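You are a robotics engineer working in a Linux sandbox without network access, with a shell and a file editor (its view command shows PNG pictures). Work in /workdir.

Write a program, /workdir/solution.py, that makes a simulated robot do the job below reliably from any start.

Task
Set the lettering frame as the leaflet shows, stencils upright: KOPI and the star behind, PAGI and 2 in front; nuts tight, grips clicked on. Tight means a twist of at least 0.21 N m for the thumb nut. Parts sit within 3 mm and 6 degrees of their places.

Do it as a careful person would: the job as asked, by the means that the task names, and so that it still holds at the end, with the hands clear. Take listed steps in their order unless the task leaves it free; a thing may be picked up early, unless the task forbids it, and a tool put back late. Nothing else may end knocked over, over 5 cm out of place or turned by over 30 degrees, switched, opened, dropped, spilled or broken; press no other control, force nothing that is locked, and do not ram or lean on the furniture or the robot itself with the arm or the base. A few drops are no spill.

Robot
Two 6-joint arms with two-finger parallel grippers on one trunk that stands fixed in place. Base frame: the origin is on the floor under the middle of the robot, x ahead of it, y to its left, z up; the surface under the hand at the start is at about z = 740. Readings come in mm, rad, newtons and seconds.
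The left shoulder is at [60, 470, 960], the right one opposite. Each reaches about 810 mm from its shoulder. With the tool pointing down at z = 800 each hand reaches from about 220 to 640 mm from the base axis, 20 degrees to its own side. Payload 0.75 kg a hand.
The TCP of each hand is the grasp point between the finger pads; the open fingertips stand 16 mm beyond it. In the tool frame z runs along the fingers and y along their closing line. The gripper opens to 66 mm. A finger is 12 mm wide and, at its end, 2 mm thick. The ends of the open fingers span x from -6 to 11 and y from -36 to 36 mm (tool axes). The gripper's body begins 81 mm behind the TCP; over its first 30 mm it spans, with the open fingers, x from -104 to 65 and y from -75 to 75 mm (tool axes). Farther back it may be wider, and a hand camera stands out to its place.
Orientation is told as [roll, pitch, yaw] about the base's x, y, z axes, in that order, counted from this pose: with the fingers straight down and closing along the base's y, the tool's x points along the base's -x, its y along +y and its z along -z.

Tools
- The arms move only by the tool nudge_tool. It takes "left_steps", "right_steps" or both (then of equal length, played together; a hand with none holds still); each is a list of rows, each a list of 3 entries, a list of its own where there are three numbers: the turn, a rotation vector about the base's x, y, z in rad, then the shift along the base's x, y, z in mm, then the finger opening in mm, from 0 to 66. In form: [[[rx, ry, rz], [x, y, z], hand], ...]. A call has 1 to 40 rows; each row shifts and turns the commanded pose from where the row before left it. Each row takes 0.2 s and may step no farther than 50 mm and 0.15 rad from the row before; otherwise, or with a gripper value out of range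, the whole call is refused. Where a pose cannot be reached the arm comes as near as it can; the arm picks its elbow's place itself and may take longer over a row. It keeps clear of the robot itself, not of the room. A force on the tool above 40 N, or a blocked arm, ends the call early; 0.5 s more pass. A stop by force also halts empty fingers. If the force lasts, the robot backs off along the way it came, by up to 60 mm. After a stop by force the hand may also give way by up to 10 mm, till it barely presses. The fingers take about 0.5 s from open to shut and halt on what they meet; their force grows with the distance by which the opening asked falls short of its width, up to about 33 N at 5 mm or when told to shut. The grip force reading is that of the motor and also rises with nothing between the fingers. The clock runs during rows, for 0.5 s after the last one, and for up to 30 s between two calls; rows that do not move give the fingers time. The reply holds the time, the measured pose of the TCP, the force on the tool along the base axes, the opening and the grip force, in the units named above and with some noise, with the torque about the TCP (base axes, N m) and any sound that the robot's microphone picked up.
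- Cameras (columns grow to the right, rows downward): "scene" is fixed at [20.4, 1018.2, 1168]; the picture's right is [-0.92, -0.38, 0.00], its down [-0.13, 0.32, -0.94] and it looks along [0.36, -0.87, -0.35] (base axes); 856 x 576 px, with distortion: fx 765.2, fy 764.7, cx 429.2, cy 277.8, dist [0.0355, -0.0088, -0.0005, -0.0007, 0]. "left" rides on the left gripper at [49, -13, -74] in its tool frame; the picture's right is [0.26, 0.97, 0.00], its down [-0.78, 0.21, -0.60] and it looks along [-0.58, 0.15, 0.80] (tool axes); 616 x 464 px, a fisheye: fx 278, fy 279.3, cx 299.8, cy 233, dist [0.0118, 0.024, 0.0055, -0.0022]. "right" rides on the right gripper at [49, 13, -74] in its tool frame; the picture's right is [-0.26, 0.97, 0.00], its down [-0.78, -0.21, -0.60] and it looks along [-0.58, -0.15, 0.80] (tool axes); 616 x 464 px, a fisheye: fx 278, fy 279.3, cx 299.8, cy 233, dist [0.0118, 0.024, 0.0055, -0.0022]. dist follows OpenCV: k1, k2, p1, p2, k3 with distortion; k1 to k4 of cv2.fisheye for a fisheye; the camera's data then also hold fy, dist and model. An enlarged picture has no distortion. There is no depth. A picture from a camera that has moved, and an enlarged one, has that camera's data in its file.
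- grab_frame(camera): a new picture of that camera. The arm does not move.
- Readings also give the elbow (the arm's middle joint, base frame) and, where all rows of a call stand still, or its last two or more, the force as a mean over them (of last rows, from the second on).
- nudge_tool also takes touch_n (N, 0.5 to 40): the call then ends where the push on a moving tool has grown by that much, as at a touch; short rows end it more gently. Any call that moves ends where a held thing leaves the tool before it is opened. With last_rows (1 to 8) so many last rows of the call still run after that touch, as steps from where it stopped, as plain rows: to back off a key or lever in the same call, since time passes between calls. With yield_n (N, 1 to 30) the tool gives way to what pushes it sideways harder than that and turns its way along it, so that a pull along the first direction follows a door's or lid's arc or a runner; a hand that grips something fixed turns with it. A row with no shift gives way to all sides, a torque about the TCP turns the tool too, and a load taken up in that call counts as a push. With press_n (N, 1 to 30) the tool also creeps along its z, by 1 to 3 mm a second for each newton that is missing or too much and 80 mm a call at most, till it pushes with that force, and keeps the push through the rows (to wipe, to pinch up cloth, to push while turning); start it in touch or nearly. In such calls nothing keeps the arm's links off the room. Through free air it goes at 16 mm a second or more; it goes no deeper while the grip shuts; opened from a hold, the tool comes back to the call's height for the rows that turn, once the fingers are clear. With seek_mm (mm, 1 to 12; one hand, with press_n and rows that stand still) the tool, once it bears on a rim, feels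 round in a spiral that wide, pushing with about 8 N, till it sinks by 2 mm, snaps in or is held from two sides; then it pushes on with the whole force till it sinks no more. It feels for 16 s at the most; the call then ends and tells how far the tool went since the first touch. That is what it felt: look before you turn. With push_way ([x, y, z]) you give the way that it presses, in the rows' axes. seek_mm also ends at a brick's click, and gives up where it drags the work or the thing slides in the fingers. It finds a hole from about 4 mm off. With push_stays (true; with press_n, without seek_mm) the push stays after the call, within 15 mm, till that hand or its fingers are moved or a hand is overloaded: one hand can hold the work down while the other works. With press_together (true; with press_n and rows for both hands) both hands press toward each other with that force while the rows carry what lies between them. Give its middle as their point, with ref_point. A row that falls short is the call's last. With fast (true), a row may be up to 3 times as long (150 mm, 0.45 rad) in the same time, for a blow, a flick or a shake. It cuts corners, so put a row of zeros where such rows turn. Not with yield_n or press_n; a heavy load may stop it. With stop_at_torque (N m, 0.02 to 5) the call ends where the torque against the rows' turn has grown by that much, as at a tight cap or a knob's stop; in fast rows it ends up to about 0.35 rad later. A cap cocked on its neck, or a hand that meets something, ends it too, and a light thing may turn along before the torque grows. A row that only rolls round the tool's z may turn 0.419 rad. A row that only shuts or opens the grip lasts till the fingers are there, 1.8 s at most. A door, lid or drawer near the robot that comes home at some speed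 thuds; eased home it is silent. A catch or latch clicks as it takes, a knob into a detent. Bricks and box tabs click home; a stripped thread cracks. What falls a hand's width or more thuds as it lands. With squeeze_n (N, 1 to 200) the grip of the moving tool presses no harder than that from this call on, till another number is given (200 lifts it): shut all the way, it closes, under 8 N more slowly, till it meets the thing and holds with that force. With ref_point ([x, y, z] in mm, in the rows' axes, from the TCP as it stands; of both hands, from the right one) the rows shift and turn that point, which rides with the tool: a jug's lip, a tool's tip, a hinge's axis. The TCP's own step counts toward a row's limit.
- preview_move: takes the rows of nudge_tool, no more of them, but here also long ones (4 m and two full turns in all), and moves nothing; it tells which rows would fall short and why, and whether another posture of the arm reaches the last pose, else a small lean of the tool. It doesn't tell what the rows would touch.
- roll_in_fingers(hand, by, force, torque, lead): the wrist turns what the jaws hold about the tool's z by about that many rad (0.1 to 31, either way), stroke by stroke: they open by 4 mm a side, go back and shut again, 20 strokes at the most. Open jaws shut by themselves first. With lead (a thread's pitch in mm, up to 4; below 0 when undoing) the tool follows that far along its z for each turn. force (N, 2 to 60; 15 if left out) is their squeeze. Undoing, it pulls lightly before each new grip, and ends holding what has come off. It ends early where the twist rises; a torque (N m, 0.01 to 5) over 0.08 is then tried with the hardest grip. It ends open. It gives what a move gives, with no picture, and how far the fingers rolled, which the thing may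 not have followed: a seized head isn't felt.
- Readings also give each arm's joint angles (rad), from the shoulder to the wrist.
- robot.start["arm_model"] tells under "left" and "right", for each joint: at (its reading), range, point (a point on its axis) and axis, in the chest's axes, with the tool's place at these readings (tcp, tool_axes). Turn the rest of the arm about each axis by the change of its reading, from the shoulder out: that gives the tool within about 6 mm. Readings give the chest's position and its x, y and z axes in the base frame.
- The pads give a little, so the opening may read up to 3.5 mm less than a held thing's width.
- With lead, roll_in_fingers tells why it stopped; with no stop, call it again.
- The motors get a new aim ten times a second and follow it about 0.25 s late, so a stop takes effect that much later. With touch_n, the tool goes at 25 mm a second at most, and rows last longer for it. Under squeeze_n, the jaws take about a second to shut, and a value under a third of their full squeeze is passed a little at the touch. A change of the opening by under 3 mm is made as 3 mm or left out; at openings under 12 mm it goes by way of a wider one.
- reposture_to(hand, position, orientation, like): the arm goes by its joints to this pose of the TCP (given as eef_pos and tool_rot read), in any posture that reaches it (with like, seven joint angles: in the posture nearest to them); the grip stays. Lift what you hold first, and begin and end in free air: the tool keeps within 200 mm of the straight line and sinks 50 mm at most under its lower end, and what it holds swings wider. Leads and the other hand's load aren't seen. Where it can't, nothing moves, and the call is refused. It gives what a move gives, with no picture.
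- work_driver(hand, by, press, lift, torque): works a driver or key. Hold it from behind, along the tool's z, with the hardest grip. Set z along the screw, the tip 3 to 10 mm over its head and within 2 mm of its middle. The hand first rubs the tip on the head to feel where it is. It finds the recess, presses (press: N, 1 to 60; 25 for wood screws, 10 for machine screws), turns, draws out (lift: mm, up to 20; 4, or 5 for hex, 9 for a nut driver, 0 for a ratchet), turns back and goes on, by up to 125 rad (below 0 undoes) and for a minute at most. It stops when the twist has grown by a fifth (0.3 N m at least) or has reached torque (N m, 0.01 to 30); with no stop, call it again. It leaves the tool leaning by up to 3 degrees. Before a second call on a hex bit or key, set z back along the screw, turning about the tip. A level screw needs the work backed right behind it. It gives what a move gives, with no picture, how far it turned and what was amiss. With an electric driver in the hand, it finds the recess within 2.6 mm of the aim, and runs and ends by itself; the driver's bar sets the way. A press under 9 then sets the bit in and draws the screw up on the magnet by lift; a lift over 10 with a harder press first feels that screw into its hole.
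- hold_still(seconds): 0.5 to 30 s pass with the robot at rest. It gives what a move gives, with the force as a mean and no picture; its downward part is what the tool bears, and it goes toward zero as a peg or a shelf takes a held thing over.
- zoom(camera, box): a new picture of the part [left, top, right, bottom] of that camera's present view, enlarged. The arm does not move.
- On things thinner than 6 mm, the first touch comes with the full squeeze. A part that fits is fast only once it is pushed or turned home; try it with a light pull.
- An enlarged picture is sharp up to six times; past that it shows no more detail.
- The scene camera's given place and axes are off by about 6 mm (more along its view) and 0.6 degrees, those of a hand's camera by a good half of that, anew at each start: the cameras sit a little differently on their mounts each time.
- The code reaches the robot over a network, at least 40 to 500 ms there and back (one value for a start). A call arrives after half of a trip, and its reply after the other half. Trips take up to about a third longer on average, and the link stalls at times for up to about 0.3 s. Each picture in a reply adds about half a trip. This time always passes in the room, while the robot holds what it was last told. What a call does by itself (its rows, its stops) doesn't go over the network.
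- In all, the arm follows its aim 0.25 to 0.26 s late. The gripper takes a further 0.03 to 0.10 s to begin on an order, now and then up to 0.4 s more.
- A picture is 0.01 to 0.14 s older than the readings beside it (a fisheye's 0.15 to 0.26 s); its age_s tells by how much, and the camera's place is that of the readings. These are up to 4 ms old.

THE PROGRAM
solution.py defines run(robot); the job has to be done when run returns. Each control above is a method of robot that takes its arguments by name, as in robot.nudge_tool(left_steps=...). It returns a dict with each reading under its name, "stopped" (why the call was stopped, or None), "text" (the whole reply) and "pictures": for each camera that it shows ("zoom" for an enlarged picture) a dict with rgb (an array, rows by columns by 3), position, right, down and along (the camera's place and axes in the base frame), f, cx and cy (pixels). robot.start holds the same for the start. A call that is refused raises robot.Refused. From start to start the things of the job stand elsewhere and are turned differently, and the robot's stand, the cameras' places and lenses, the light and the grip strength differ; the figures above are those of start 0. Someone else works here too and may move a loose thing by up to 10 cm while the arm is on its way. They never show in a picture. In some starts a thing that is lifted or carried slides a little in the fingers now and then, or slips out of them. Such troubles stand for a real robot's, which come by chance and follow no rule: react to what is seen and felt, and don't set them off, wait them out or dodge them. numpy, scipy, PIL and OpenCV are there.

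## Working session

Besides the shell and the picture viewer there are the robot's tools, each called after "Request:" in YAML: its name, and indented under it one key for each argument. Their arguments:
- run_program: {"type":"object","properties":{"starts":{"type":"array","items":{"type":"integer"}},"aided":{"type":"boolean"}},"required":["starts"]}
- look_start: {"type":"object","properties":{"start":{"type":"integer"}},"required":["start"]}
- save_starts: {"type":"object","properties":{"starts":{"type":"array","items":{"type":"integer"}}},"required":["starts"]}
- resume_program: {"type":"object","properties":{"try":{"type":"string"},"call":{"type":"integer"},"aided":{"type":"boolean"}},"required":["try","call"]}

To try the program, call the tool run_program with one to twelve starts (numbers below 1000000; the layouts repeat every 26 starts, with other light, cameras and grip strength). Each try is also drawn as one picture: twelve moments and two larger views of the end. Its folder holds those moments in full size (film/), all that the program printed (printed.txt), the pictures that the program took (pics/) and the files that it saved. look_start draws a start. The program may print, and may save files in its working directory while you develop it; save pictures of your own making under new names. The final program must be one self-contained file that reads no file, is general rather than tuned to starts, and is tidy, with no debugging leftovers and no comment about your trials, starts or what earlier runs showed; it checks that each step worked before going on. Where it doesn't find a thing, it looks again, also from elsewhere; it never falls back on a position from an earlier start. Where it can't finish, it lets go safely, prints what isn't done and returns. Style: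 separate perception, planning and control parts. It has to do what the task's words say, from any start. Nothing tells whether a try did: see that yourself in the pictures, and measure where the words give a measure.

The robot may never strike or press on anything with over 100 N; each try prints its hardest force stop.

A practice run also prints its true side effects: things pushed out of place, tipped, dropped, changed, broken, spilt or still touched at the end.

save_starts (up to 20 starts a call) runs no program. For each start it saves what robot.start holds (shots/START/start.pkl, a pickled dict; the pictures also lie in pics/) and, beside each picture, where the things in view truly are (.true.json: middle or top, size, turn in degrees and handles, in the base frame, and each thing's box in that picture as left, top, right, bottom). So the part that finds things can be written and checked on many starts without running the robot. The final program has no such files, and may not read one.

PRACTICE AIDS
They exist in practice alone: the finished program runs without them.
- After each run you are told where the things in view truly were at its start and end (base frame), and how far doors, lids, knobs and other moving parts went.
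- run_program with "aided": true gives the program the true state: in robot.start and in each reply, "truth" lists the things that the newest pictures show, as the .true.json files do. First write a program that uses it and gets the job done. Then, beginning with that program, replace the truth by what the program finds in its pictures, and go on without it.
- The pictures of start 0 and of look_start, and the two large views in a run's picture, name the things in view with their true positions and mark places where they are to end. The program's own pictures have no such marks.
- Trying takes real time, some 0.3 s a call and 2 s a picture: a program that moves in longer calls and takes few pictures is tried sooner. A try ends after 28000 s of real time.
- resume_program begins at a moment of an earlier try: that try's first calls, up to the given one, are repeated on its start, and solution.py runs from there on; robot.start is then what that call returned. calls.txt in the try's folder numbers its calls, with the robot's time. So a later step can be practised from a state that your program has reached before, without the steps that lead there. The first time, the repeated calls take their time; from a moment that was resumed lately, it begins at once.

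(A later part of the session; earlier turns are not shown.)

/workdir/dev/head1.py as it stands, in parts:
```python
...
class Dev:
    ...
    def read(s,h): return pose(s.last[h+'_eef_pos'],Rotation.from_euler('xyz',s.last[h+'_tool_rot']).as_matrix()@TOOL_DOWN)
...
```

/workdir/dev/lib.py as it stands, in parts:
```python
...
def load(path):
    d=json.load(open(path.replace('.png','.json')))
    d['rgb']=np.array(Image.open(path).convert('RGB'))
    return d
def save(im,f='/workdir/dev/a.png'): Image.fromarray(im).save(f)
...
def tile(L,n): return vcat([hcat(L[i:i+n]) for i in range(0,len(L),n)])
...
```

View /workdir/runs/033_start31/film.png

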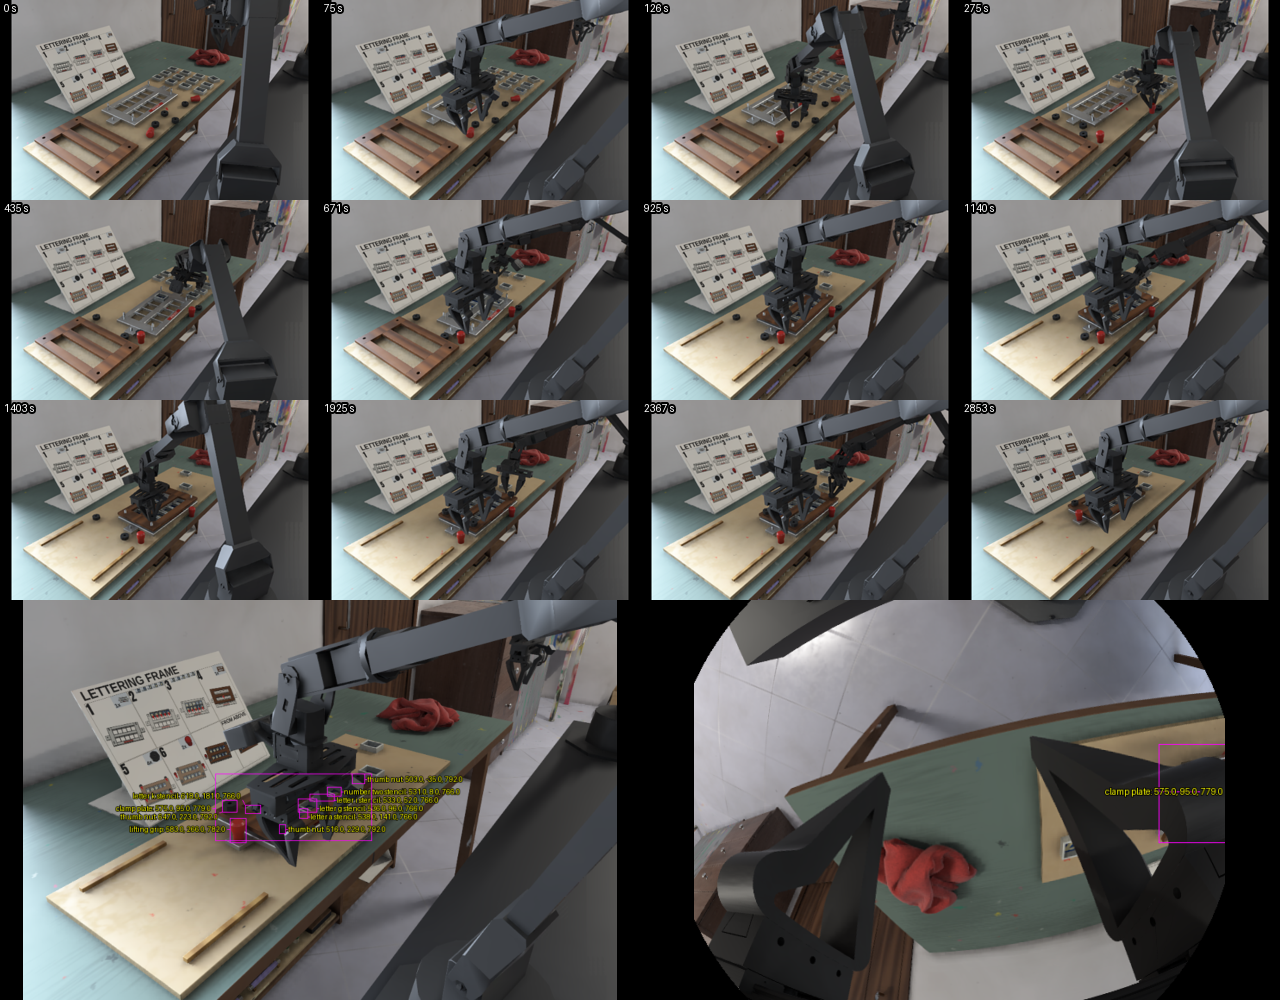

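```bash
cd /workdir && for s in 39 31 33; do echo == $s $(ls runs/033_start$s/pics | grep -c png); sed -n '/DONE tightening/,$p' runs/033_start$s/said.txt | grep -v "^   press" | cut -c1-150 | sed 's/  */ /g'; done
```

```text
== 39 210
DONE tightening the nuts
CHECKPOINT s7 t 2272.3
pick grip [385.7 412. 765.9] left 27.5 [91 41 0] skew 0 cost 8.2 last False t 2272.3
 [183] left NOT PLACED 1.0 26 4 [ 0.7 0.4 -0.1] [-0. -0.1 -0.2]
 seen 0.67 [-1.4 -2.6 0.1] view 183
 miss [-0.2 -0.1 -0.5] opening 26.6 grip force 33.4
 grip 0.73 [-0.1 -0. -1.3] [0.2 0.6 0.2] view 184 True 0.95 75 [-0.4 0.9 0.5]
 place [442. 402. 772.] [ 15 -44 0] hover miss [0.5 0.1 0.7] end miss [-0.1 -0.4 3.1] [1.1 0.9 6.1]
 lies 0.63 [-1.6 -1.3 0.1]
pick grip [440.4 400.7 772.1] left 27.5 [-90 0 0] skew 0 cost 3.0 last True t 2293.7
 seen 0.62 [ 1. -1.6 0.3] view 186
 miss [-1.5 0.1 -1.8] opening 26.2 grip force 32.9
 grip 0.62 [ 1.3 0.2 -2.9] [-0.7 0.5 0.2] view 187 True 0.74 64
 post 0.0 [0. 0. 0.]
 tap [-0.2 5.5] [-0.4 5.3 11.1] [-0.7 5.3 1.9] [-10.1 1.9 19.1]
 tap [-0.5 -0.2] [ 0.1 -0.8 10.4] [-0.5 -0.9 -8.4] [ 1. -0.9 2.2]
 ['heard: snap'] t 2317.8
 seated grip 0.78 [-0.4 -1.5 3.2] [ 0. 1. -0.1] slide [-3. 4.7 1.8] view 188
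 seated grip 0.73 [-0.4 -1.4 3.6] [-0.2 1. -0.1] slide [-3.2 4.3 1.9] view 190
 seated grip 0.68 [-0.8 -1.3 4.4] [-0.4 1. -0.2] slide [-3. 3.9 1.9] view 192
TROUBLE set_grip the grip does not click on t 2359.3
 seated grip 0.75 [ 0.8 -1.7 -0. ] [-0.1 1.1 0.2] slide [-2.8 5.2 1.7] view 194
pick grip [377.4 0.9 762.6] left 27.5 [-132 31 0] skew 0 cost 9.7 last False t 2361.7
 seen 0.64 [1.2 0.4 0.1] view 195
 miss [ 1.3 -0.7 1.5] opening 26.6 grip force 32.5
 grip 0.6 [ 0.7 0.2 -3.8] [0.1 2. 0.4] view 196 True 0.85 93 [-0.3 0. -0.2]
 place [433. 17. 772.] [-180 -50 0] hover miss [ 0.4 -0.3 -0.5] end miss [ 1. -1.2 1. ] [-3.1 6.4 3.6]
 lies 0.61 [2.1 0. 0.2]
pick grip [435.1 17. 772.2] left 27.5 [165 -15 0] skew 0 cost 4.8 last True t 2381.0
 [198] left NOT PLACED 0.55 28 1 [ 0.1 0.1 -0.1] [ 0.1 -0. 0. ]
 seen 0.77 [-2.6 -1.3 0.3] view 198
 miss [-0.1 -0. -0.2] opening 26.2 grip force 32.9
 grip 0.5 [ 1.8 0.2 -1.3] [ 0.1 -1. -0.4] view 199 True 0.77 88
 post 0.0 [0. 0. 0.]
 tap [-4.7 -2.9] [-4.7 -2.3 8.8] [-1. -6.3 1.2] [-3.4 3.5 11.4]
 tap [0. 0.] [-1.7 2.2 14. ] [-0.6 -0.1 1.5] [-3.7 4.1 11.6]
 tap [1. 0.2] [-0.2 2. 7.7] [ 2.8 -0.4 1.2] [-1.5 -0.2 9.7]
 tap [0.8 0.5] [-1.7 3.4 6.8] [3. 0.9 1.2] [ 1.1 -0.5 11.1]
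 tap [0.8 0.2] [-1.2 2.8 9.7] [1.4 0.4 1.3] [ 4.1 -3.2 14. ]
 tap [ 0.2 -1.2] [-2.8 1.5 8. ] [ 0.9 -2.8 -1.9] [ 2.4 -2. 3.2]
 ['heard: snap'] t 2430.7
 seated grip 0.76 [ 0.1 -2. 2.3] [1. 0.5 0.8] slide [-3.4 5.5 1.8] view 200
DONE the grips
CHECKPOINT s8 t 2433.5
DONE putting the frame back
CHECKPOINT s9 t 2433.5
== 31 235
DONE tightening the nuts
CHECKPOINT s7 t 2565.8
pick grip [452.5 322.4 772.3] left 27.5 [-134 0 0] skew 0 cost 3.0 last True t 2565.8
 seen 0.77 [-0.3 -1. 0.3] view 196
 miss [-1. -0. -1.3] opening 26.5 grip force 29.4
 grip 0.6 [ 1.7 0.3 -3.4] [0.1 0. 0.1] view 197 True 0.7 57
 post 0.0 [0. 0. 0.]
 tap [0.2 5.5] [-0.2 5.2 10.1] [1.9 5.9 2.3] [-4.4 2.1 16.9]
 tap [-0.5 -0.2] [-1.5 -1. 9.6] [-1.5 0.2 -7.4] [2.7 0.3 3.1]
 ['heard: snap'] t 2595.2
 [198] left NOT PLACED 0.48 41 2 [-0.1 -0. -0.2] [-0. 0.1 -0. ]
 seated grip 0.67 [-3.9 -1.5 1.9] [-0.7 -0.1 0.4] slide [-99.4 2.4 -1.9] view 199
TROUBLE set_grip the grip is not on its pin t 2601.6
pick grip [512.3 295. 784.4] left 27.5 [103 -1 0] skew 0 cost 3.0 last True t 2604.5
 seen 0.67 [ 2.6 -0.8 0.1] view 201
 miss [-0.7 1. -0.4] opening 26.5 grip force 28.3
 stopped: stopped in row 15 (left hand): the held thing left the tool; the commanded pose is now the measured one
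TROUBLE set_grip the hand was stopped on its way t 2619.4
 [204] left ok 0.75 105 43 [ 2.5 -0.8 -0.1] [-0.3 -0.6 -0.3]
 found [] of ['grip']
 found [('grip', [505, 296, 782], 2)] of ['grip']
 seated grip 0.58 [-2.7 -1.1 -0.3] [-1.1 0.5 -0.1] slide [-103.9 2.9 -0.9] view 206
pick grip [395.6 61.4 763.5] right 27.5 [-164 -15 0] skew 0 cost 4.1 last True t 2634.2
 seen 0.76 [ 5. 2.5 -0. ] view 207
 SURPRISE [ -1. -4.6 -15.4 -1.3 0.9 0.4]
 BLOCKED [ 1. 5.1 15.3 0.9 -1. 0.1]
TROUBLE set_grip the hand was stopped t 2653.6
pick grip [400.6 63.8 763.5] right 27.5 [-178 -15 0] skew 0 cost 4.5 last True t 2664.2
 seen 0.76 [ 0.3 -2. 0.1] view 209
 miss [ 0.1 -0.6 -1.5] opening 26.3 grip force 28.9
 grip 0.6 [-0.3 0.2 0.3] [0.1 0.6 0.1] view 210 True 0.88 77
 post 0.0 [0. 0. 0.]
 tap [ 5.3 -1.5] [ 5.5 -1.8 8.8] [ 7.7 -0.1 1.6] [-2.8 -2.8 13.1]
 tap [0.2 0. ] [-1.5 -0.6 9.3] [-0.6 -0. -8.6] [2.7 1.9 2.3]
 ['heard: snap'] t 2702.2
 seated grip 0.79 [ 0.2 -1.5 1. ] [ 0.3 -0.2 0.3] slide [-104.3 2.1 -0.6] view 211
DONE the grips
CHECKPOINT s8 t 2705.0
 dragged [23.2 19.1 -0. 0. -0. 2. ] [-21.5 10. 7.4] 28.1
 dragged [ 7. 12.2 -0. 0. -0. 3.2] [-17.9 3.8 5.8] 28.1
 dragged [ 7. 11.8 -0. 0. -0. 2.3] [ -2.9 -12.4 0.7] 28.1
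 frame [ -8.4 -16.7 0. 0. 0. -3.6]
 dragged [ 7.3 11.5 -0. 0. 0. 2.7] [ 12.4 -12.7 -5.6] 28.1
 dragged [ 7.6 10.9 -0. 0. 0. 2.1] [ 3. -8.2 -7.2] 28.1
 dragged [ 7.6 10. 0. 0. 0. 1.8] [ 7.7 -15.9 -6.5] 28.1
 dragged [7.6 9.7 0. 0. 0. 1.2] [ 5. -16.2 -3.5] 28.3
 frame [ -8.7 -14.5 0. 0. 0. -3.8]
 dragged [ 7.2 9.3 -0. 0. 0. 3.5] [ 2.4 -4.6 -0.3] 28.0
 dragged [ 7.4 8.8 -0. 0. 0. 2.2] [-1.8 -3.9 -3. ] 28.1
 dragged [7.5 8.8 0. 0. 0. 1.8] [-7. -3.4 -5.1] 28.1
 dragged [7.4 8.5 0. 0. 0. 0.6] [-11. -0.6 -2.8] 28.6
 frame [ -8. -13.6 0. 0. 0. -3.7]
TROUBLE slide_frame the frame does not follow the hand t 2777.4
 [219] left ok 0.87 137 49 [-2.1 0.3 -0.4] [ 0. 0.3 -0. ]
 dragged [ 6.4 7.1 0. -0. 0. 3.3] [ 0. -2.4 4.6] 28.1
 dragged [ 6.5 6.9 -0. -0. 0. 2.2] [ 3.9 -6.7 -2.5] 28.1
 dragged [ 6.5 6.7 -0. -0. 0. 1.3] [-8.7 0.6 -1.8] 28.1
 dragged [ 6.2 6.9 -0. -0. 0. 0.6] [-11.9 1.3 3.7] 28.3
 frame [ -6.8 -12.3 0. 0. 0. -3.4]
 dragged [ 5.9 7.3 -0. 0. 0. 3.1] [ 4. -4.5 -1.5] 28.1
 dragged [ 6. 7.1 -0. 0. 0. 2. ] [-0.1 -4.5 -3.6] 28.1
 dragged [ 6.1 6.7 -0. 0. 0. 1.4] [-2.6 -4.1 -5.3] 28.1
 dragged [ 6. 6.7 -0. 0. 0. 1.3] [-14.9 3.7 1.8] 28.1
 frame [ -6.1 -11.2 0. 0. 0. -3.5]
 dragged [ 5.3 6.4 -0. 0. 0. 3.2] [ 3.2 -5.5 1.1] 28.1
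 dragged [ 5.4 6.4 -0. 0. 0. 2.2] [ 6.7 -9.8 -3.5] 28.1
 dragged [ 5.5 6.2 -0. 0. 0. 1.5] [ 4.7 -8.9 -2.8] 28.1
 dragged [ 5.5 6. -0. 0. 0. 0.4] [-8.5 -0.5 -3.4] 28.4
 frame [ -6.3 -11.4 0. 0. 0. -3.7]
TROUBLE slide_frame the frame does not follow the hand t 2847.1
DONE putting the frame back
CHECKPOINT s9 t 2848.8
== 33 223
DONE tightening the nuts
CHECKPOINT s7 t 2384.7
pick grip [359.5 198.5 772.2] left 27.5 [-30 0 0] skew 0 cost 3.0 last True t 2384.7
 seen 0.55 [-0.9 -1.7 0.2] view 166
 miss [-1. 1.1 -2. ] opening 26.5 grip force 31.3
 grip 0.59 [ 0.2 0.1 -3.4] [ 0.2 -0. -0.1] view 167 True 0.66 44
 post 0.0 [0. 0. 0.]
 tap [-0.3 5.5] [-0.4 5.1 8.9] [3.5 5.9 1.3] [-1.4 1.4 13.5]
 tap [-0.2 -0.2] [-2.9 -1. 11.2] [ 1.2 -1.4 1.5] [-5.1 3.2 16.6]
 tap [-0.5 0. ] [-3.2 -0.8 9.7] [-3.5 -0.3 2.4] [-8.3 2.5 19.4]
 tap [-0.5 0. ] [-2.7 -0.3 9.5] [-1.1 -0.5 2.3] [-7.5 2.6 18.7]
 tap [0.2 0.8] [-1.5 0.4 8.7] [1.8 0.3 1.4] [-4.8 2. 15.1]
 tap [-0.2 1. ] [-2.1 1.2 8.7] [1.7 0.3 1.9] [ 0. 0.3 15.9]
 tap [-0.5 1. ] [-3.4 0.9 7.1] [0.1 0.8 2. ] [-2.6 2. 16.4]
 tap [-0.8 -1.8] [-2.9 -2.2 10.3] [-4.9 -2.4 -6.8] [-3.1 0.7 5. ]
TROUBLE set_grip the part is not where it was put t 2445.8
 found [('grip', [464, 281, 785], 33)] of ['grip']
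pick grip [463.6 281.5 784.9] left 27.5 [ 13 -26 0] skew 0 cost 3.5 last True t 2454.5
 seen 0.76 [0. 0.2 0.1] view 173
 miss [ 0. -0.7 0.6] opening 26.7 grip force 31.1
 grip 0.6 [ 0.9 0.5 -1.3] [-2.5 -2. -0.2] view 174 True 0.69 52
 post 0.0 [0. 0. 0.]
 tap [-0.3 5.5] [ 0.4 5.6 10.9] [3.2 7. 0.5] [-4.4 2.8 15.8]
 tap [-0.2 0. ] [-0.9 -0.5 10.1] [ 0.1 -0.2 1.3] [-6.1 2.7 17.3]
 tap [-1. 0.5] [-2.8 -0.6 9. ] [ 2.2 -0.7 1.1] [-3.7 0.9 15.5]
 tap [-1. 0.5] [-3.7 0.6 9. ] [-0.4 0.3 1.8] [-4.1 2.4 18. ]
 tap [-1.2 -1.2] [-3.2 -1.4 9.1] [ 1.1 -2.4 0.9] [-4.5 3.1 14.4]
 tap [-1.5 -1. ] [-4.2 -1.4 7. ] [-5.1 -1.7 -8.5] [ 0.8 -0.8 2.2]
 seated grip 0.53 [-4.7 -0.8 -0.7] [0.1 0.7 0.2] slide [-51.8 0.6 -1.5] view 175
TROUBLE set_grip the grip is not on its pin t 2506.6
pick grip [468.1 281.2 781.8] left 27.5 [-11 -1 0] skew 0 cost 3.0 last True t 2510.0
 seen 0.51 [-0.4 -0.2 0. ] view 177
 miss [-0.4 -0.2 -0.6] opening 27.3 grip force 31.0
 grip 0.17 [0. 0. 0.] [0. 0. 0.] view 178 True 0.61 40
 post 0.0 [0. 0. 0.]
 tap [-0.3 5.5] [0.1 5.1 9.4] [-0.7 5.2 -7.1] [-0.6 0. 3.5]
 tap [0.2 0.2] [0.9 0.1 8.8] [ 0. -1.1 -7.8] [ 1.4 -1.2 2.9]
 tap [0.5 0.8] [0.6 1.7 9.8] [-0.2 1.4 -7.6] [-1.9 0.2 4.8]
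 tap [1.2 0.2] [ 2.8 0.9 10.2] [ 1. 0.5 -6.3] [-0.3 -0.8 3.5]
 tap [-1.2 0. ] [-0.7 1. 9.9] [-2.1 0.5 -8.8] [-0.7 0.9 2.5]
 tap [ 2. -0.5] [ 3. -0.6 8.2] [ 3.3 -2. -5.9] [-1.3 -0.4 3.9]
 tap [2. 0.] [2.6 0.1 9.1] [ 2.3 -0.1 -6.4] [-0.2 0.3 5. ]
 tap [1.5 2. ] [2.6 2.6 9.8] [ 1.1 2.1 -7.2] [ 0.7 -0.3 4.6]
 tap [-0.8 -0.8] [ 0.3 -0. 8.7] [-0.7 0.3 -8.9] [ 0.3 -0.1 2. ]
 tap [ 1. -1.8] [ 1.5 -1.7 9.2] [ 1.5 -1.8 -8.2] [0.4 0. 1.6]
 tap [-1.5 -1.8] [-0.9 -1.2 7.1] [-0.3 -1.5 -6.9] [1.2 0.6 2.2]
 tap [2.8 1.8] [ 3.7 1.9 10.1] [ 2.6 0.8 -6.4] [-0.4 -0.3 4.5]
 tap [-1.2 2.8] [-0.4 2.6 10.2] [ 0.1 4.4 -7.6] [ 0.8 -1.5 2.6]
 tap [-2.2 -1.5] [-1.9 -1.1 9.1] [ -4. -1.1 -10. ] [-4.9 2. 1.5]
TROUBLE set_grip the part is not where it was put t 2589.5
 found [] of ['grip']
 found [('grip', [464, 284, 785], 44)] of ['grip']
pick grip [463.7 284.1 784.7] left 27.5 [-163 29 0] skew 0 cost 4.3 last True t 2663.6
 seen 0.77 [ 0.4 -0.1 0.6] view 198
 miss [-0. 0.4 0.9] opening 26.5 grip force 31.4
 grip 0.45 [ 0.3 -0. -0.5] [0.7 0.4 0.2] view 199 True 0.67 57
 post 0.0 [0. 0. 0.]
 tap [-0.3 5.5] [-0.2 4.8 9.1] [1.5 5.4 1.5] [-2.3 2.3 15.9]
 tap [ 0. -0.2] [-0.7 -1.1 9.3] [-1.4 -0.9 -6.1] [ 1.9 -1.2 3.1]
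 ['heard: snap'] t 2697.7
 seated grip 0.73 [-1. -0.6 1.7] [ 0.2 -0.9 -0.2] slide [-51.6 1.5 -1.3] view 200
pick grip [298. 201.3 760.3] left 27.5 [-117 -44 1] skew 0 cost 15.4 last False t 2700.6
 seen 0.6 [ 0.8 -0.8 -0.1] view 201
 miss [-0.5 0.1 -0.6] opening 26.5 grip force 31.1
 grip 0.67 [-0.2 0.3 -0.4] [0.4 0.9 0.5] view 202 True 0.98 44 [ 0.3 -0.3 -0.3]
 place [ 407. -134. 765.1] [-29 53 0] hover miss [ 0. -0.5 0.2] end miss [ 0.1 -0.9 1.2] [-2.8 6.2 4.1]
 place [ 407. -134. 765.1] [-30 53 0] hover miss [ 0. -0.5 0.2] end miss [-0.4 -0.4 0.2] [ 3.5 -8.6 -0.8]
 lies 0.69 [2. 6.2 0.1]
pick grip [ 409. -127.8 765.3] right 27.5 [153 50 0] skew 0 cost 7.4 last True t 2723.5
 seen 0.65 [ 2.7 -1.2 0.5] view 204
 miss [-0. -0.1 0.1] opening 26.5 grip force 31.1
 grip 0.58 [ 0.4 0.2 -1.4] [0.3 1. 0.2] view 205 True 0.85 150
 post 0.0 [0. 0. 0.]
 tap [ 0.4 -5.5] [ 0.5 -6.2 9.1] [ 4.3 -2.7 1.7] [-6.4 -7.4 9.3]
 tap [-0.5 -0.2] [-2.9 -1.6 10.4] [-1.8 -1.4 -7.1] [ 0.3 -0.5 4. ]
 ['heard: snap'] t 2763.7
 seated grip 0.77 [ 0.1 -1.2 2.8] [ 0.8 1.6 -178.1] slide [-51.7 2.3 -1.3] view 206
 seated grip 0.6 [ 0.5 -1.1 0.7] [0.5 0.6 0.1] slide [-52.1 2. -1.4] view 208
DONE the grips
CHECKPOINT s8 t 2795.9
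 dragged [16.1 8.5 0. -0. -0. 0.6] [-19.5 13.3 7. ] 28.1
 dragged [ 5.6 11.6 0. -0. -0. 0.5] [-20.6 10.1 5.7] 28.1
 dragged [ 4.8 11.5 0. 0. -0. 0.4] [-3.3 -9.8 1.5] 28.1
 dragged [-7.3 -3.8 0. 0. -0. 3. ] [ 3.8 -12.5 -4. ] 28.1
 frame [ 6.6 -1.1 0. 0. 0. -3.5]
DONE putting the frame back
CHECKPOINT s9 t 2823.4
```

```bash
cd /workdir && cat src/b_models.py | sed -n 1,150p; sed -n '/def fit_grip/,$p' src/d_sight.py; cat dev/show.py; cat dev/lib.py
```

```text
# =====================================================================================
# Part models
# =====================================================================================

UNKNOWN, BOARD, TABLE, METAL, GREY, GREY_SIDE, BLUE, WOOD, RED, BLACK, FINGER, BORE = range(12)
# How each paint looks under white light: log brightness, log red / blue, log red / green.
LOOKS = np.array([[np.nan] * 3, [4.75, 0.34, 0.12], [4.45, -0.05, -0.12], [4.95, 0, 0], [5.2, 0.05, 0.01],
                  [4.75, 0.05, 0.01], [3.75, -0.88, -0.42], [4.55, 0.55, 0.3], [4.3, 1.15, 1.05],
                  [3.85, -0.02, -0.01], [3.65, 0, 0], [3.1, -0.02, -0.01]])

TABLE_Z, BOARD_Z = 740.0, 752.0
FRAME_TOP, LEDGE, EAR_TOP = 13.0, 6.0, 10.5           # above the board
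STUD_X, STUD_Y, STUD_TOP = 66.0, 132.0, 44.5
PIN_Y, PIN_TOP = 172.0, 22.5
ROW_X, PITCH = 39.0, 44.45
PLATE_Z = 27.0                                        # the plate's middle when it lies on the stencils
NUT_START, NUT_Z = 47.3, 40.0                         # a nut's middle at the thread's start, and on the plate
LEAD, FLAT = 1.25, np.pi / 4                          # the thread's pitch; the turn from one flat of a nut to the next
KNOB_Z = EAR_TOP + 20
BOARD_X, BOARD_Y = (-195.0, 135.0), (-450.0, 450.0)   # in the frame's axes
TABLE_EDGE = -235.0


def frame_shape():
    """Origin under the frame's middle; x points from the FRONT label to the back row."""
    solids = []
    for s in (1, -1):
        solids += [box((-90, 90), (s * 109.5, s * 150), (0, FRAME_TOP), METAL, UNKNOWN, 2),
                   box((s * 65.5, s * 90), (-113, 113), (0, FRAME_TOP), METAL, UNKNOWN, 2),
                   box((-20, 20), (s * 149, s * 190), (0, EAR_TOP), METAL, UNKNOWN, 0.6),
                   box((s * 60, s * 66), (-110, 110), (0, LEDGE), METAL, UNKNOWN),
                   lathe([(4, EAR_TOP), (4, PIN_TOP - 3), (2, PIN_TOP)], UNKNOWN, centre=(0, s * PIN_Y), facets=8)]
        solids += [lathe([(4.2, FRAME_TOP), (4.2, STUD_TOP)], UNKNOWN, centre=(t * STUD_X, s * STUD_Y), facets=8)
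                   for t in (1, -1)]
        solids += [box((-66, 66), (s * y - 1.5, s * y + 1.5), (0, FRAME_TOP), METAL, UNKNOWN, (0, 1.4))
                   for y in (PITCH / 2, PITCH * 1.5)]
    solids += [box((-12.5, 12.5), (-113, 113), (0, FRAME_TOP), METAL, UNKNOWN, 2),
               box((-18, 18), (-110, 110), (0, LEDGE), METAL, UNKNOWN),
               box((-85, -71), (-45, 45), (FRAME_TOP, FRAME_TOP + 0.2), RED)]
    return Shape(solids, 5.0)


def bench_shape():
    """The board and the table under it, in the frame's axes."""
    return Shape([box(BOARD_X, BOARD_Y, (TABLE_Z - BOARD_Z, 0), BOARD),
                  box((TABLE_EDGE, 330), (-800, 700), (-40, TABLE_Z - BOARD_Z), TABLE, UNKNOWN)], 4.0)


def stencil_shape():
    """Origin at the middle; x points to the top of the letter."""
    solids = [box((-21.6, 21.6), (-15.6, 15.6), (-8, -4.7), BLUE)]
    for s in (1, -1):
        solids += [box((s * 21.5, s * 26), (-20, 20), (-6, 8), GREY, GREY_SIDE),
                   box((-26, 26), (s * 15.5, s * 20), (-6, 8), GREY, GREY_SIDE)]
    return Shape(solids, 4.0)


def plate_shape():
    """Origin at the middle; the axes are the frame's when the plate is on."""
    solids = [box((-16.5, 16.5), (-107, 107), (-4.3, 5), WOOD)]
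    for s in (1, -1):
        solids += [box((-90, 90), (s * 106, s * 150), (-4.3, 5), WOOD),
                   box((s * 61.5, s * 90), (-107, 107), (-4.3, 5), WOOD)]
        solids += [lathe([(5.7, 4), (5.7, 5.1)], BORE, centre=(t * STUD_X, s * STUD_Y), facets=8) for t in (1, -1)]
    return Shape(solids, 5.0)


def nut_shape():
    """Origin at the middle, hub down; flats face x and y."""
    return Shape([lathe([(14.85, -2.6), (14.85, 8)], BLACK, facets=8), lathe([(9, -8), (9, -2)], BLACK),
                  lathe([(4.7, -8.1), (4.7, 8.1)], BORE, facets=12)], 2.0)


def knob_shape():
    """A lifting grip: origin at the middle, socket down."""
    return Shape([lathe([(11, -20), (11, -7.5)], RED),
                  lathe([(11, -8), (14, 4), (14, 15), (10, 20)], RED)], 3.0)


SIGNS = "KOPI*AG2R7"
# The stencils' floors from above, in cells of 1.5 mm, in the order of SIGNS.
SIGN_PICTURES = """
................... ................... ................... ................... ...................
..+++++....+++++... ................... ..+++++++++++...... ........+++........ ...................
.######+..######+.. ....+++++++++++.... .+############+.... .......+###+....... ...................
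.######+..######... ...#############... .###############+.. .......+###+....... ...................
.######+.+######... ..###############.. .################.. .......#####....... .........+.........
.######+.######+... .+#######+#######+. .+######++#######+. .......#####....... ........+#+........
.######+.######.... .+######...######+. .#######...######+. .......#####....... ........+#+........
.######++#####+.... .+######...######+. .#######...#######. .......#####....... ........###........
.######+######+.... .+######...######+. .#######...#######. .......#####....... .......+###+.......
.#############..... .+######...######+. .#######...######+. .......#####....... .......#####.......
.############+..... .#######...#######. .#######+++######+. .......#####....... ++###############++
.############+..... .#######...#######. .################+. .......#####....... .+###############+.
.#############..... .#######...#######. .###############+.. .......#####....... ...+###########+...
.#############..... .#######...#######. .##############+... .......#####....... ....+#########+....
.#############+.... .#######...#######. .########+++++..... .......#####....... .....+#######+.....
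.######++######.... .+######...######+. .#######........... .......#####....... .....+#######+.....
.######+.######.... .+######...######+. .#######........... .......#####....... .....#########.....
.######+.######+... .+######...######+. .#######........... .......#####....... ....+####+####+....
.######+.+######... .+######...######+. .+######........... .......#####....... ....+##+...+##+....
.######+..######... .+#######+#######+. .+######........... .......#####....... ....++.......++....
.+#####+..+#####+.. ..###############.. .+######........... .......#####....... ....+.........+....
.++++++...+#####+.. ...#############... .+++++++........... .......+###+....... ...................
.+++++++...#####+.. ....+++++++++++.... ..++++++........... .......+###+....... ...................
................... ................... ................... ........+++........ ...................
................... ................... ................... ................... ...................

................... ................... ................... ................... ...................
.....+++++++++..... ......+++++........ .......++++........ ..+++++++++++...... ..+++++++++++++++..
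....###########.... ...++#########+.... ....+#########+.... .+#############+... ..###############+.
....###########.... ..+#############... ...#############... .###############+.. ..###############+.
....###########.... ..##############+.. ..+##############.. .################+. ..###############+.
....###########.... .+######+++######.. ..#######+#######+. .#######+++######+. ..++++++++#######+.
...+#####+#####+... .#######...######+. .+######...######+. .#######...######+. ..........#######..
...+#####+#####+... .#######...######+. .+######...######+. .#######...######+. .........#######+..
...+#####.#####+... .#######...+#####+. .+######...######+. .#######...######+. ........+#######...
...######.######... .#######........... .+######...######+. .#######+++######+. ........#######+...
...######.######... .#######..+++++++.. .....++...+######.. .###############+.. .......+######+....
...######.######... .#######.########+. .........+######+.. .##############+... .......#######.....
...#####+.+#####... .#######.########+. .........#######... .##############+... ......#######+.....
..+#####+.+#####+.. .#######.+#######+. ........#######.... .#######++#######.. ......#######......
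..+#####+.+#####+.. .#######..+######+. ......+#######..... .#######..+######+. .....#######+......
..+#####...#####+.. .#######...######+. .....+#######...... .#######..+######+. .....#######.......
..+######+######+.. .#######...######+. ....+######+....... .#######..+######+. ....+######+.......
..###############.. .#######...######+. ...+######+........ .+######..+######+. ....#######........
..###############.. .+######...######+. ..+######+......... .+######..+######+. ...+#######........
..###############.. .+######++#######+. ..#######++++###+.. .+######..+######+. ...+######+........
..#####+...+#####.. ..++++++++#######+. ..###############+. .+######..+#####++. ...+++###+.........
..+++++.....+++++.. ...+++++++##+++#++. ..+++++++++######+. ..++++++..+####+++. ....++++++.........
..+++++.....+++++.. ....+++####+...#++. ..+++++++++++###+.. ..++++++..+####++.. ...+++++++.........
................... ................... ................... ................... ...................
................... ................... ................... ................... ..#................
"""
GLYPHS = dict(zip(SIGNS, (np.array([[".+#".index(mark) / 2 for mark in line.split()[k]] for line in block.splitlines()])
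                          for block in SIGN_PICTURES.strip().split("\n\n") for k in range(5))))

# Cross-sections of a finger: z, then its corners in x and y. The pad lies in the plane y = 0.
FINGER_LAYERS = [(16, [(-1.6, 0.1), (8.4, 0.1), (8.1, 2), (-1.6, 2)]),
                 (-20, [(-14.4, 3.5), (13, 2), (15.5, 17.5), (-19, 17)]),
                 (-40, [(-30, 2), (25, 2), (25, 25), (-30, 25)]),
                 (-78, [(-28, 3), (20, 3), (20, 27), (-28, 27)])]


def finger_shape(s, layers):
    """The finger on the tool's side s of y."""
    rings = [[(x, s * y, z) for x, y in corners] for z, corners in layers]
    return Shape([Solid(a + b, FINGER) for a, b in zip(rings, rings[1:])], 0.6, 17)
    def fit_grip(self, view, part, grip):
        """The tool's pose in the axes of the part that it holds, as the view shows it, and the fit's merit."""
        probe, tool = copy.copy(view), view.T @ inverse(view.mount)
        probe.carried = view.carried[:-1]
        held = Body(part.shape, tool @ inverse(grip))
        axes = both(tool[:3, :3])
        information = axes @ spread((2.5, 1, 2.5), np.array([1.5, 5, 1.5]) * DEG) @ axes.T
        reaches = (12, 8, 4, 2.5) if view.fisheye else (24, 12, 6, 3)
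        merit = refit(held, [probe], self.scene, information, reaches, METAL, 4)
        view.held=held #DEV
        return (inverse(held.T) @ tool if merit > 0.45 else grip), merit

    def fit_post(self, view, shape, T):
        """How far a stud or pin truly stands from this pose, or None if the view does not show it."""
        post = Body(shape, T)
        others = Scene()
        others.frame, others.bench, others.parts = Body(FLAT_FRAME, self.scene.frame.T), self.scene.bench, self.scene.parts
        merit = refit(post, [view], others, spread((2, 2, 0.01), 1e-4), (24, 12, 6, 3))
        say('  post',round(merit,2),gap(post.T,T)[:3]) #DEV
        return gap(post.T, T)[:3] if merit > 0.4 else None
exec(open('/workdir/dev/lib.py').read())
import argparse
p=argparse.ArgumentParser();p.add_argument('run');p.add_argument('idx',type=int,nargs='+');p.add_argument('-k',type=float,default=1);p.add_argument('-n',type=int,default=3);p.add_argument('-f',default='dev/a.png');p.add_argument('-r',action='store_true');p.add_argument('-c',type=int,nargs=4)
a=p.parse_args();show(a.run,a.idx,a.k,a.n,a.f,not a.r,a.c)
import sys,glob,json,pickle,time
from PIL import Image
for f in sorted(glob.glob('/workdir/src/*.py')):
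    exec(compile(open(f).read(),f,'exec'))
np.set_printoptions(precision=2,suppress=True,linewidth=170)
def load(path):
    d=json.load(open(path.replace('.png','.json')))
    d['rgb']=np.array(Image.open(path).convert('RGB'))
    return d
def save(im,f='/workdir/dev/a.png'): Image.fromarray(im).save(f)
def hcat(L):
    h=max(a.shape[0] for a in L);return np.hstack([np.pad(a,((0,h-a.shape[0]),(0,0),(0,0))) for a in L])
def vcat(L):
    w=max(a.shape[1] for a in L);return np.vstack([np.pad(a,((0,0),(0,w-a.shape[1]),(0,0))) for a in L])
def tile(L,n): return vcat([hcat(L[i:i+n]) for i in range(0,len(L),n)])
def draw(view,outlines,k=2,crop=None,text=None,gam=1):
    im=cv2.resize(view.rgb,None,fx=k,fy=k,interpolation=cv2.INTER_CUBIC)
    if gam!=1: im=(255*(im/255.)**gam).astype(np.uint8)
    for o in outlines:
        if o.view is not view or not len(o): continue
        for p,f,m in zip(o.pixels(),o.found,o.misses()):
            q=(p+.5)*k-.5
            cv2.circle(im,(int(q[0]*16),int(q[1]*16)),16,(0,255,0) if f and abs(m)<1.3 else (255,0,255) if f else (255,255,0),-1,cv2.LINE_AA,4)
    if crop: im=np.ascontiguousarray(im[int(max(0,crop[1])*k):int(crop[3]*k),int(max(0,crop[0])*k):int(crop[2]*k)])
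    if text: cv2.putText(im,text,(3,14),0,.5,(255,255,0))
    return im
def mount(h):
    s=1 if h=='right' else -1
    R=np.array([[-.26*s,.97,0],[-.78,-.21*s,-.6],[-.58,-.15*s,.8]]).T
    u,_,v=np.linalg.svd(R);return pose((49,13*s,-74),u@v)
DOWN0=np.diag([-1.,1,-1])
def toolpose(r,h): return pose(r[h+'_eef_pos'],Rotation.from_euler('xyz',r[h+'_tool_rot']).as_matrix()@DOWN0)
OFF={0:(0,0),1:(0,0),2:(-50,0),3:(0,50),4:(100,-100),5:(100,-50),6:(0,0),7:(50,-50),8:(0,-50),9:(0,-100),10:(0,50),11:(0,-100),12:(50,-50),13:(50,50),14:(50,-50),15:(0,0),16:(0,50),17:(0,-100),18:(0,0),19:(0,-100),20:(0,50),21:(0,0),22:(0,0),23:(0,0),24:(50,-50),25:(50,50)}
def truth0(s):
    T={}
    for c in ['scene','left','right']:
        for t in json.load(open(f'/workdir/shots/{s%26}/pics/000_{c}.true.json'))['things']:
            T[(t['name'],tuple(t['centre']))]=t
    return list(T.values())
def scene0(s,F=(501,160)):
    ox,oy=OFF[s%26]
    T=flat_pose(F[0]+ox,F[1]+oy,752)
    B=[Body(FRAME,T,'frame'),Body(BENCH,T.copy(),'bench'),Body(PLATE,flat_pose(471+ox,485+oy,765,np.pi/2),'plate')]
    B+=[Body(STENCIL,flat_pose(*t['centre'],np.radians(t['yaw']+90)),t['name']) for t in truth0(s) if 'stencil' in t['name']]
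    return B
def rig0(st):
    ch={h:Kinematics(st['arm_model'][h],np.array(st['chest position'])) for h in HANDS}
    M={h:inverse(toolpose(st,h))@View(st['pictures'][h]).told for h in HANDS}
    cal=Calibration(ch,M);sc=Scene();return cal,sc,Sight(cal,sc)
def replay(run):
    L=pickle.load(open(f'runs/{run}/log.pkl','rb'));st=L[0]['start'];cal,sc,si=rig0(st)
    v=si.view(st['pictures']['left'],'left',66);si.fit_mount(v);assert si.find_frame(v)
    si.fit_mount(si.view(st['pictures']['right'],'right',66));V=[]
    for e in L[1:]:
        if 'pic' not in e: continue
        v=si.view(e['pic'],e['h'],e['opening']);si.fit_mount(v);ok=si.find_frame(v) if e['first'] else si.localise(v)
        v.ok=ok;v.rel=inverse(sc.frame.T)@v.T;V.append(v)
    for v in V: si.localise(v,learn=False)
    return cal,sc,si,V
import glob as _g
R9=sorted(p.split('/')[-1] for p in _g.glob('/workdir/runs/009_*'))
def fullscene(run):
    cal,sc,si,V=replay(run)
    for n,T in pickle.load(open(f'dev/parts_{run}.pkl','rb')): sc.parts.append(Body({'stencil':STENCIL,'nut':NUT,'grip':KNOB}[n],T,n))
    return cal,sc,si,V
def angs(T): return (tool_angles(T)/DEG).round().astype(int)
def shape_of(n): return {'nut':NUT,'grip':KNOB,'plate':PLATE}.get(n,STENCIL)
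def runviews(run):
    run=sorted(_g.glob(f'/workdir/runs/{run}*'))[-1];L=pickle.load(open(run+'/log.pkl','rb'))
    P=[p for p in sorted(_g.glob(run+'/pics/*.png'),key=lambda p:int(p.split('/')[-1].split('_')[0])) if not p.split('/')[-1].startswith('000') and 'zoom' not in p]
    return L,P
def getview(L,P,i):
    d=L['V'][i];v=View(load(P[i]));v.T=d['T'];v.d=d;v.side=d['side']
    sh=[b.shape for b in hand_bodies(np.eye(4),0)]+([shape_of(d['load'])] if d['load'] else [])
    v.carried=[Body(s,T) for s,T in zip(sh,d['carried'])] if 'carried' in d else hand_bodies(inverse(mount(d['side'])),d['opening'])
    sc=Scene();sc.put_frame(d['frame'] if d.get('frame') is not None else flat_pose(501,160,752));sc.parts=[Body(shape_of(n),T,n) for n,T in d['parts']]
    if d.get('bench') is not None: sc.bench.T=d['bench']
    return v,sc
def show(run,idx,k=1,n=3,f='dev/a.png',over=True,crop=None):
    L,P=runviews(run);ims=[]
    for i in idx:
        v,sc=getview(L,P,i);O=[Outline(v,b,sc.bodies) for b in sc.bodies] if over else []
        if v.d['load'] and over:
            h=v.hand[-1];v.carried=v.carried[:-1];O.append(Outline(v,h,sc.bodies,behind=METAL))
        for o in O: o.search(3)
        ims.append(draw(v,O,k,crop,f"{i%len(L['V'])} {v.side} t={v.d['t']:.0f} {v.d['placed']} {v.d['share']:.2f} {v.d['count']}",.8))
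    save(tile(ims,n),f)
exec(open('/workdir/dev/tail.py').read().split('def dump')[0])
class FakeRobot:
    def __init__(s,st): s.start=st
def offline(path,s=0): return restore(FakeRobot(pickle.load(open(f'/workdir/shots/{s}/start.pkl','rb'))),path)
```

```bash
cd /workdir && ls runs/033_start33/pics | grep zoom | grep png; ls runs/033_start39/pics | grep zoom | grep png;  ls runs/033_start31/pics | grep zoom | grep png; sed -n '/def sighting_pose/,/^def /p' src/g_plan.py
```

```text
1538_zoom.png
1597_zoom.png
1649_zoom.png
1758_zoom.png
1806_zoom.png
519_zoom.png
783_zoom.png
879_zoom.png
964_zoom.png
1003_zoom.png
1498_zoom.png
1583_zoom.png
498_zoom.png
773_zoom.png
872_zoom.png
1050_zoom.png
1140_zoom.png
1636_zoom.png
1691_zoom.png
641_zoom.png
943_zoom.png
def sighting_pose(reach, over, mount, load, grip, tip):
    """The pose nearest to the one over a post from which the hand's camera sees its tip past the load."""
    ring = tip + np.array([6.5 * heading(k * FLAT) - Z * depth for k in range(8) for depth in (0, 5)])
    choices = []
    for shift in range(0, 51, 5):
        tool = moved(over, -shift * unit(over[:3, 0] * (1, 1, 0)))
        eye = (tool @ mount)[:3, 3]
        depth = cast(hand_bodies(tool, 27) + [Body(load, tool @ inverse(grip))], eye, unit(ring - eye))[0]
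        if not shift or np.isfinite(reach.strain(tool)):
            choices.append((np.isfinite(depth).sum(), shift, tool))
    return min(choices, key=lambda choice: choice[:2])[2]


class Swing:
    """How a hand turns a nut on its stud: with this tilt, from the first yaw clockwise through the span."""

    def __init__(self, side, tilt, first, span, cost):
        self.side, self.tilt, self.first, self.span, self.cost = side, tilt, first, span, cost

    def tool(self, middle, angle):
        """The tool on a nut with this middle, so far into the stroke."""
        axes = tool_axes(self.first - angle, self.tilt)
        return pose(middle + Z * NUT_HOLD - axes @ PAD, axes)


def plan_swing(middle, reaches, room=None):
```

```bash
cd /workdir && python3 - <<'E'
exec(open('dev/lib.py').read())
F=['33/pics/1538','33/pics/1597','33/pics/1649','33/pics/1758','33/pics/1806','39/pics/1498','39/pics/1583','31/pics/1636','31/pics/1691']
ims=[]
for f in F:
    d=load(f'runs/033_start{f}_zoom.png');im=cv2.resize(d['rgb'],(400,400),interpolation=cv2.INTER_AREA);cv2.putText(im,f+' %d'%d['rgb'].shape[0],(3,14),0,.5,(255,255,0));ims.append(im)
save(tile(ims,3))
E
grep -n "^PIN\b\|^STUD\b\|^PIN \|^STUD \|FLAT_FRAME\|KNOB =" -A1 src/b_models.py | tail -20
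```

```text
153:FRAME, BENCH, STENCIL, PLATE, NUT, KNOB = (frame_shape(), bench_shape(), stencil_shape(), plate_shape(),
154-                                           nut_shape(), knob_shape())
155:STUD = Shape([lathe([(4.1, PLATE_Z + 7), (4.1, STUD_TOP - 1.1), (3, STUD_TOP)], METAL, facets=12)], 1.0)
156:PIN = Shape([lathe([(4.1, EAR_TOP + 1), (4.1, PIN_TOP - 3), (2, PIN_TOP)], METAL, facets=12)], 1.0)
157:FLAT_FRAME = Shape([solid for solid in FRAME.solids if solid.corners[:, 2].max() < PIN_TOP], 200)
158-STENCIL_WALLS = Shape(STENCIL.solids[1:])
```

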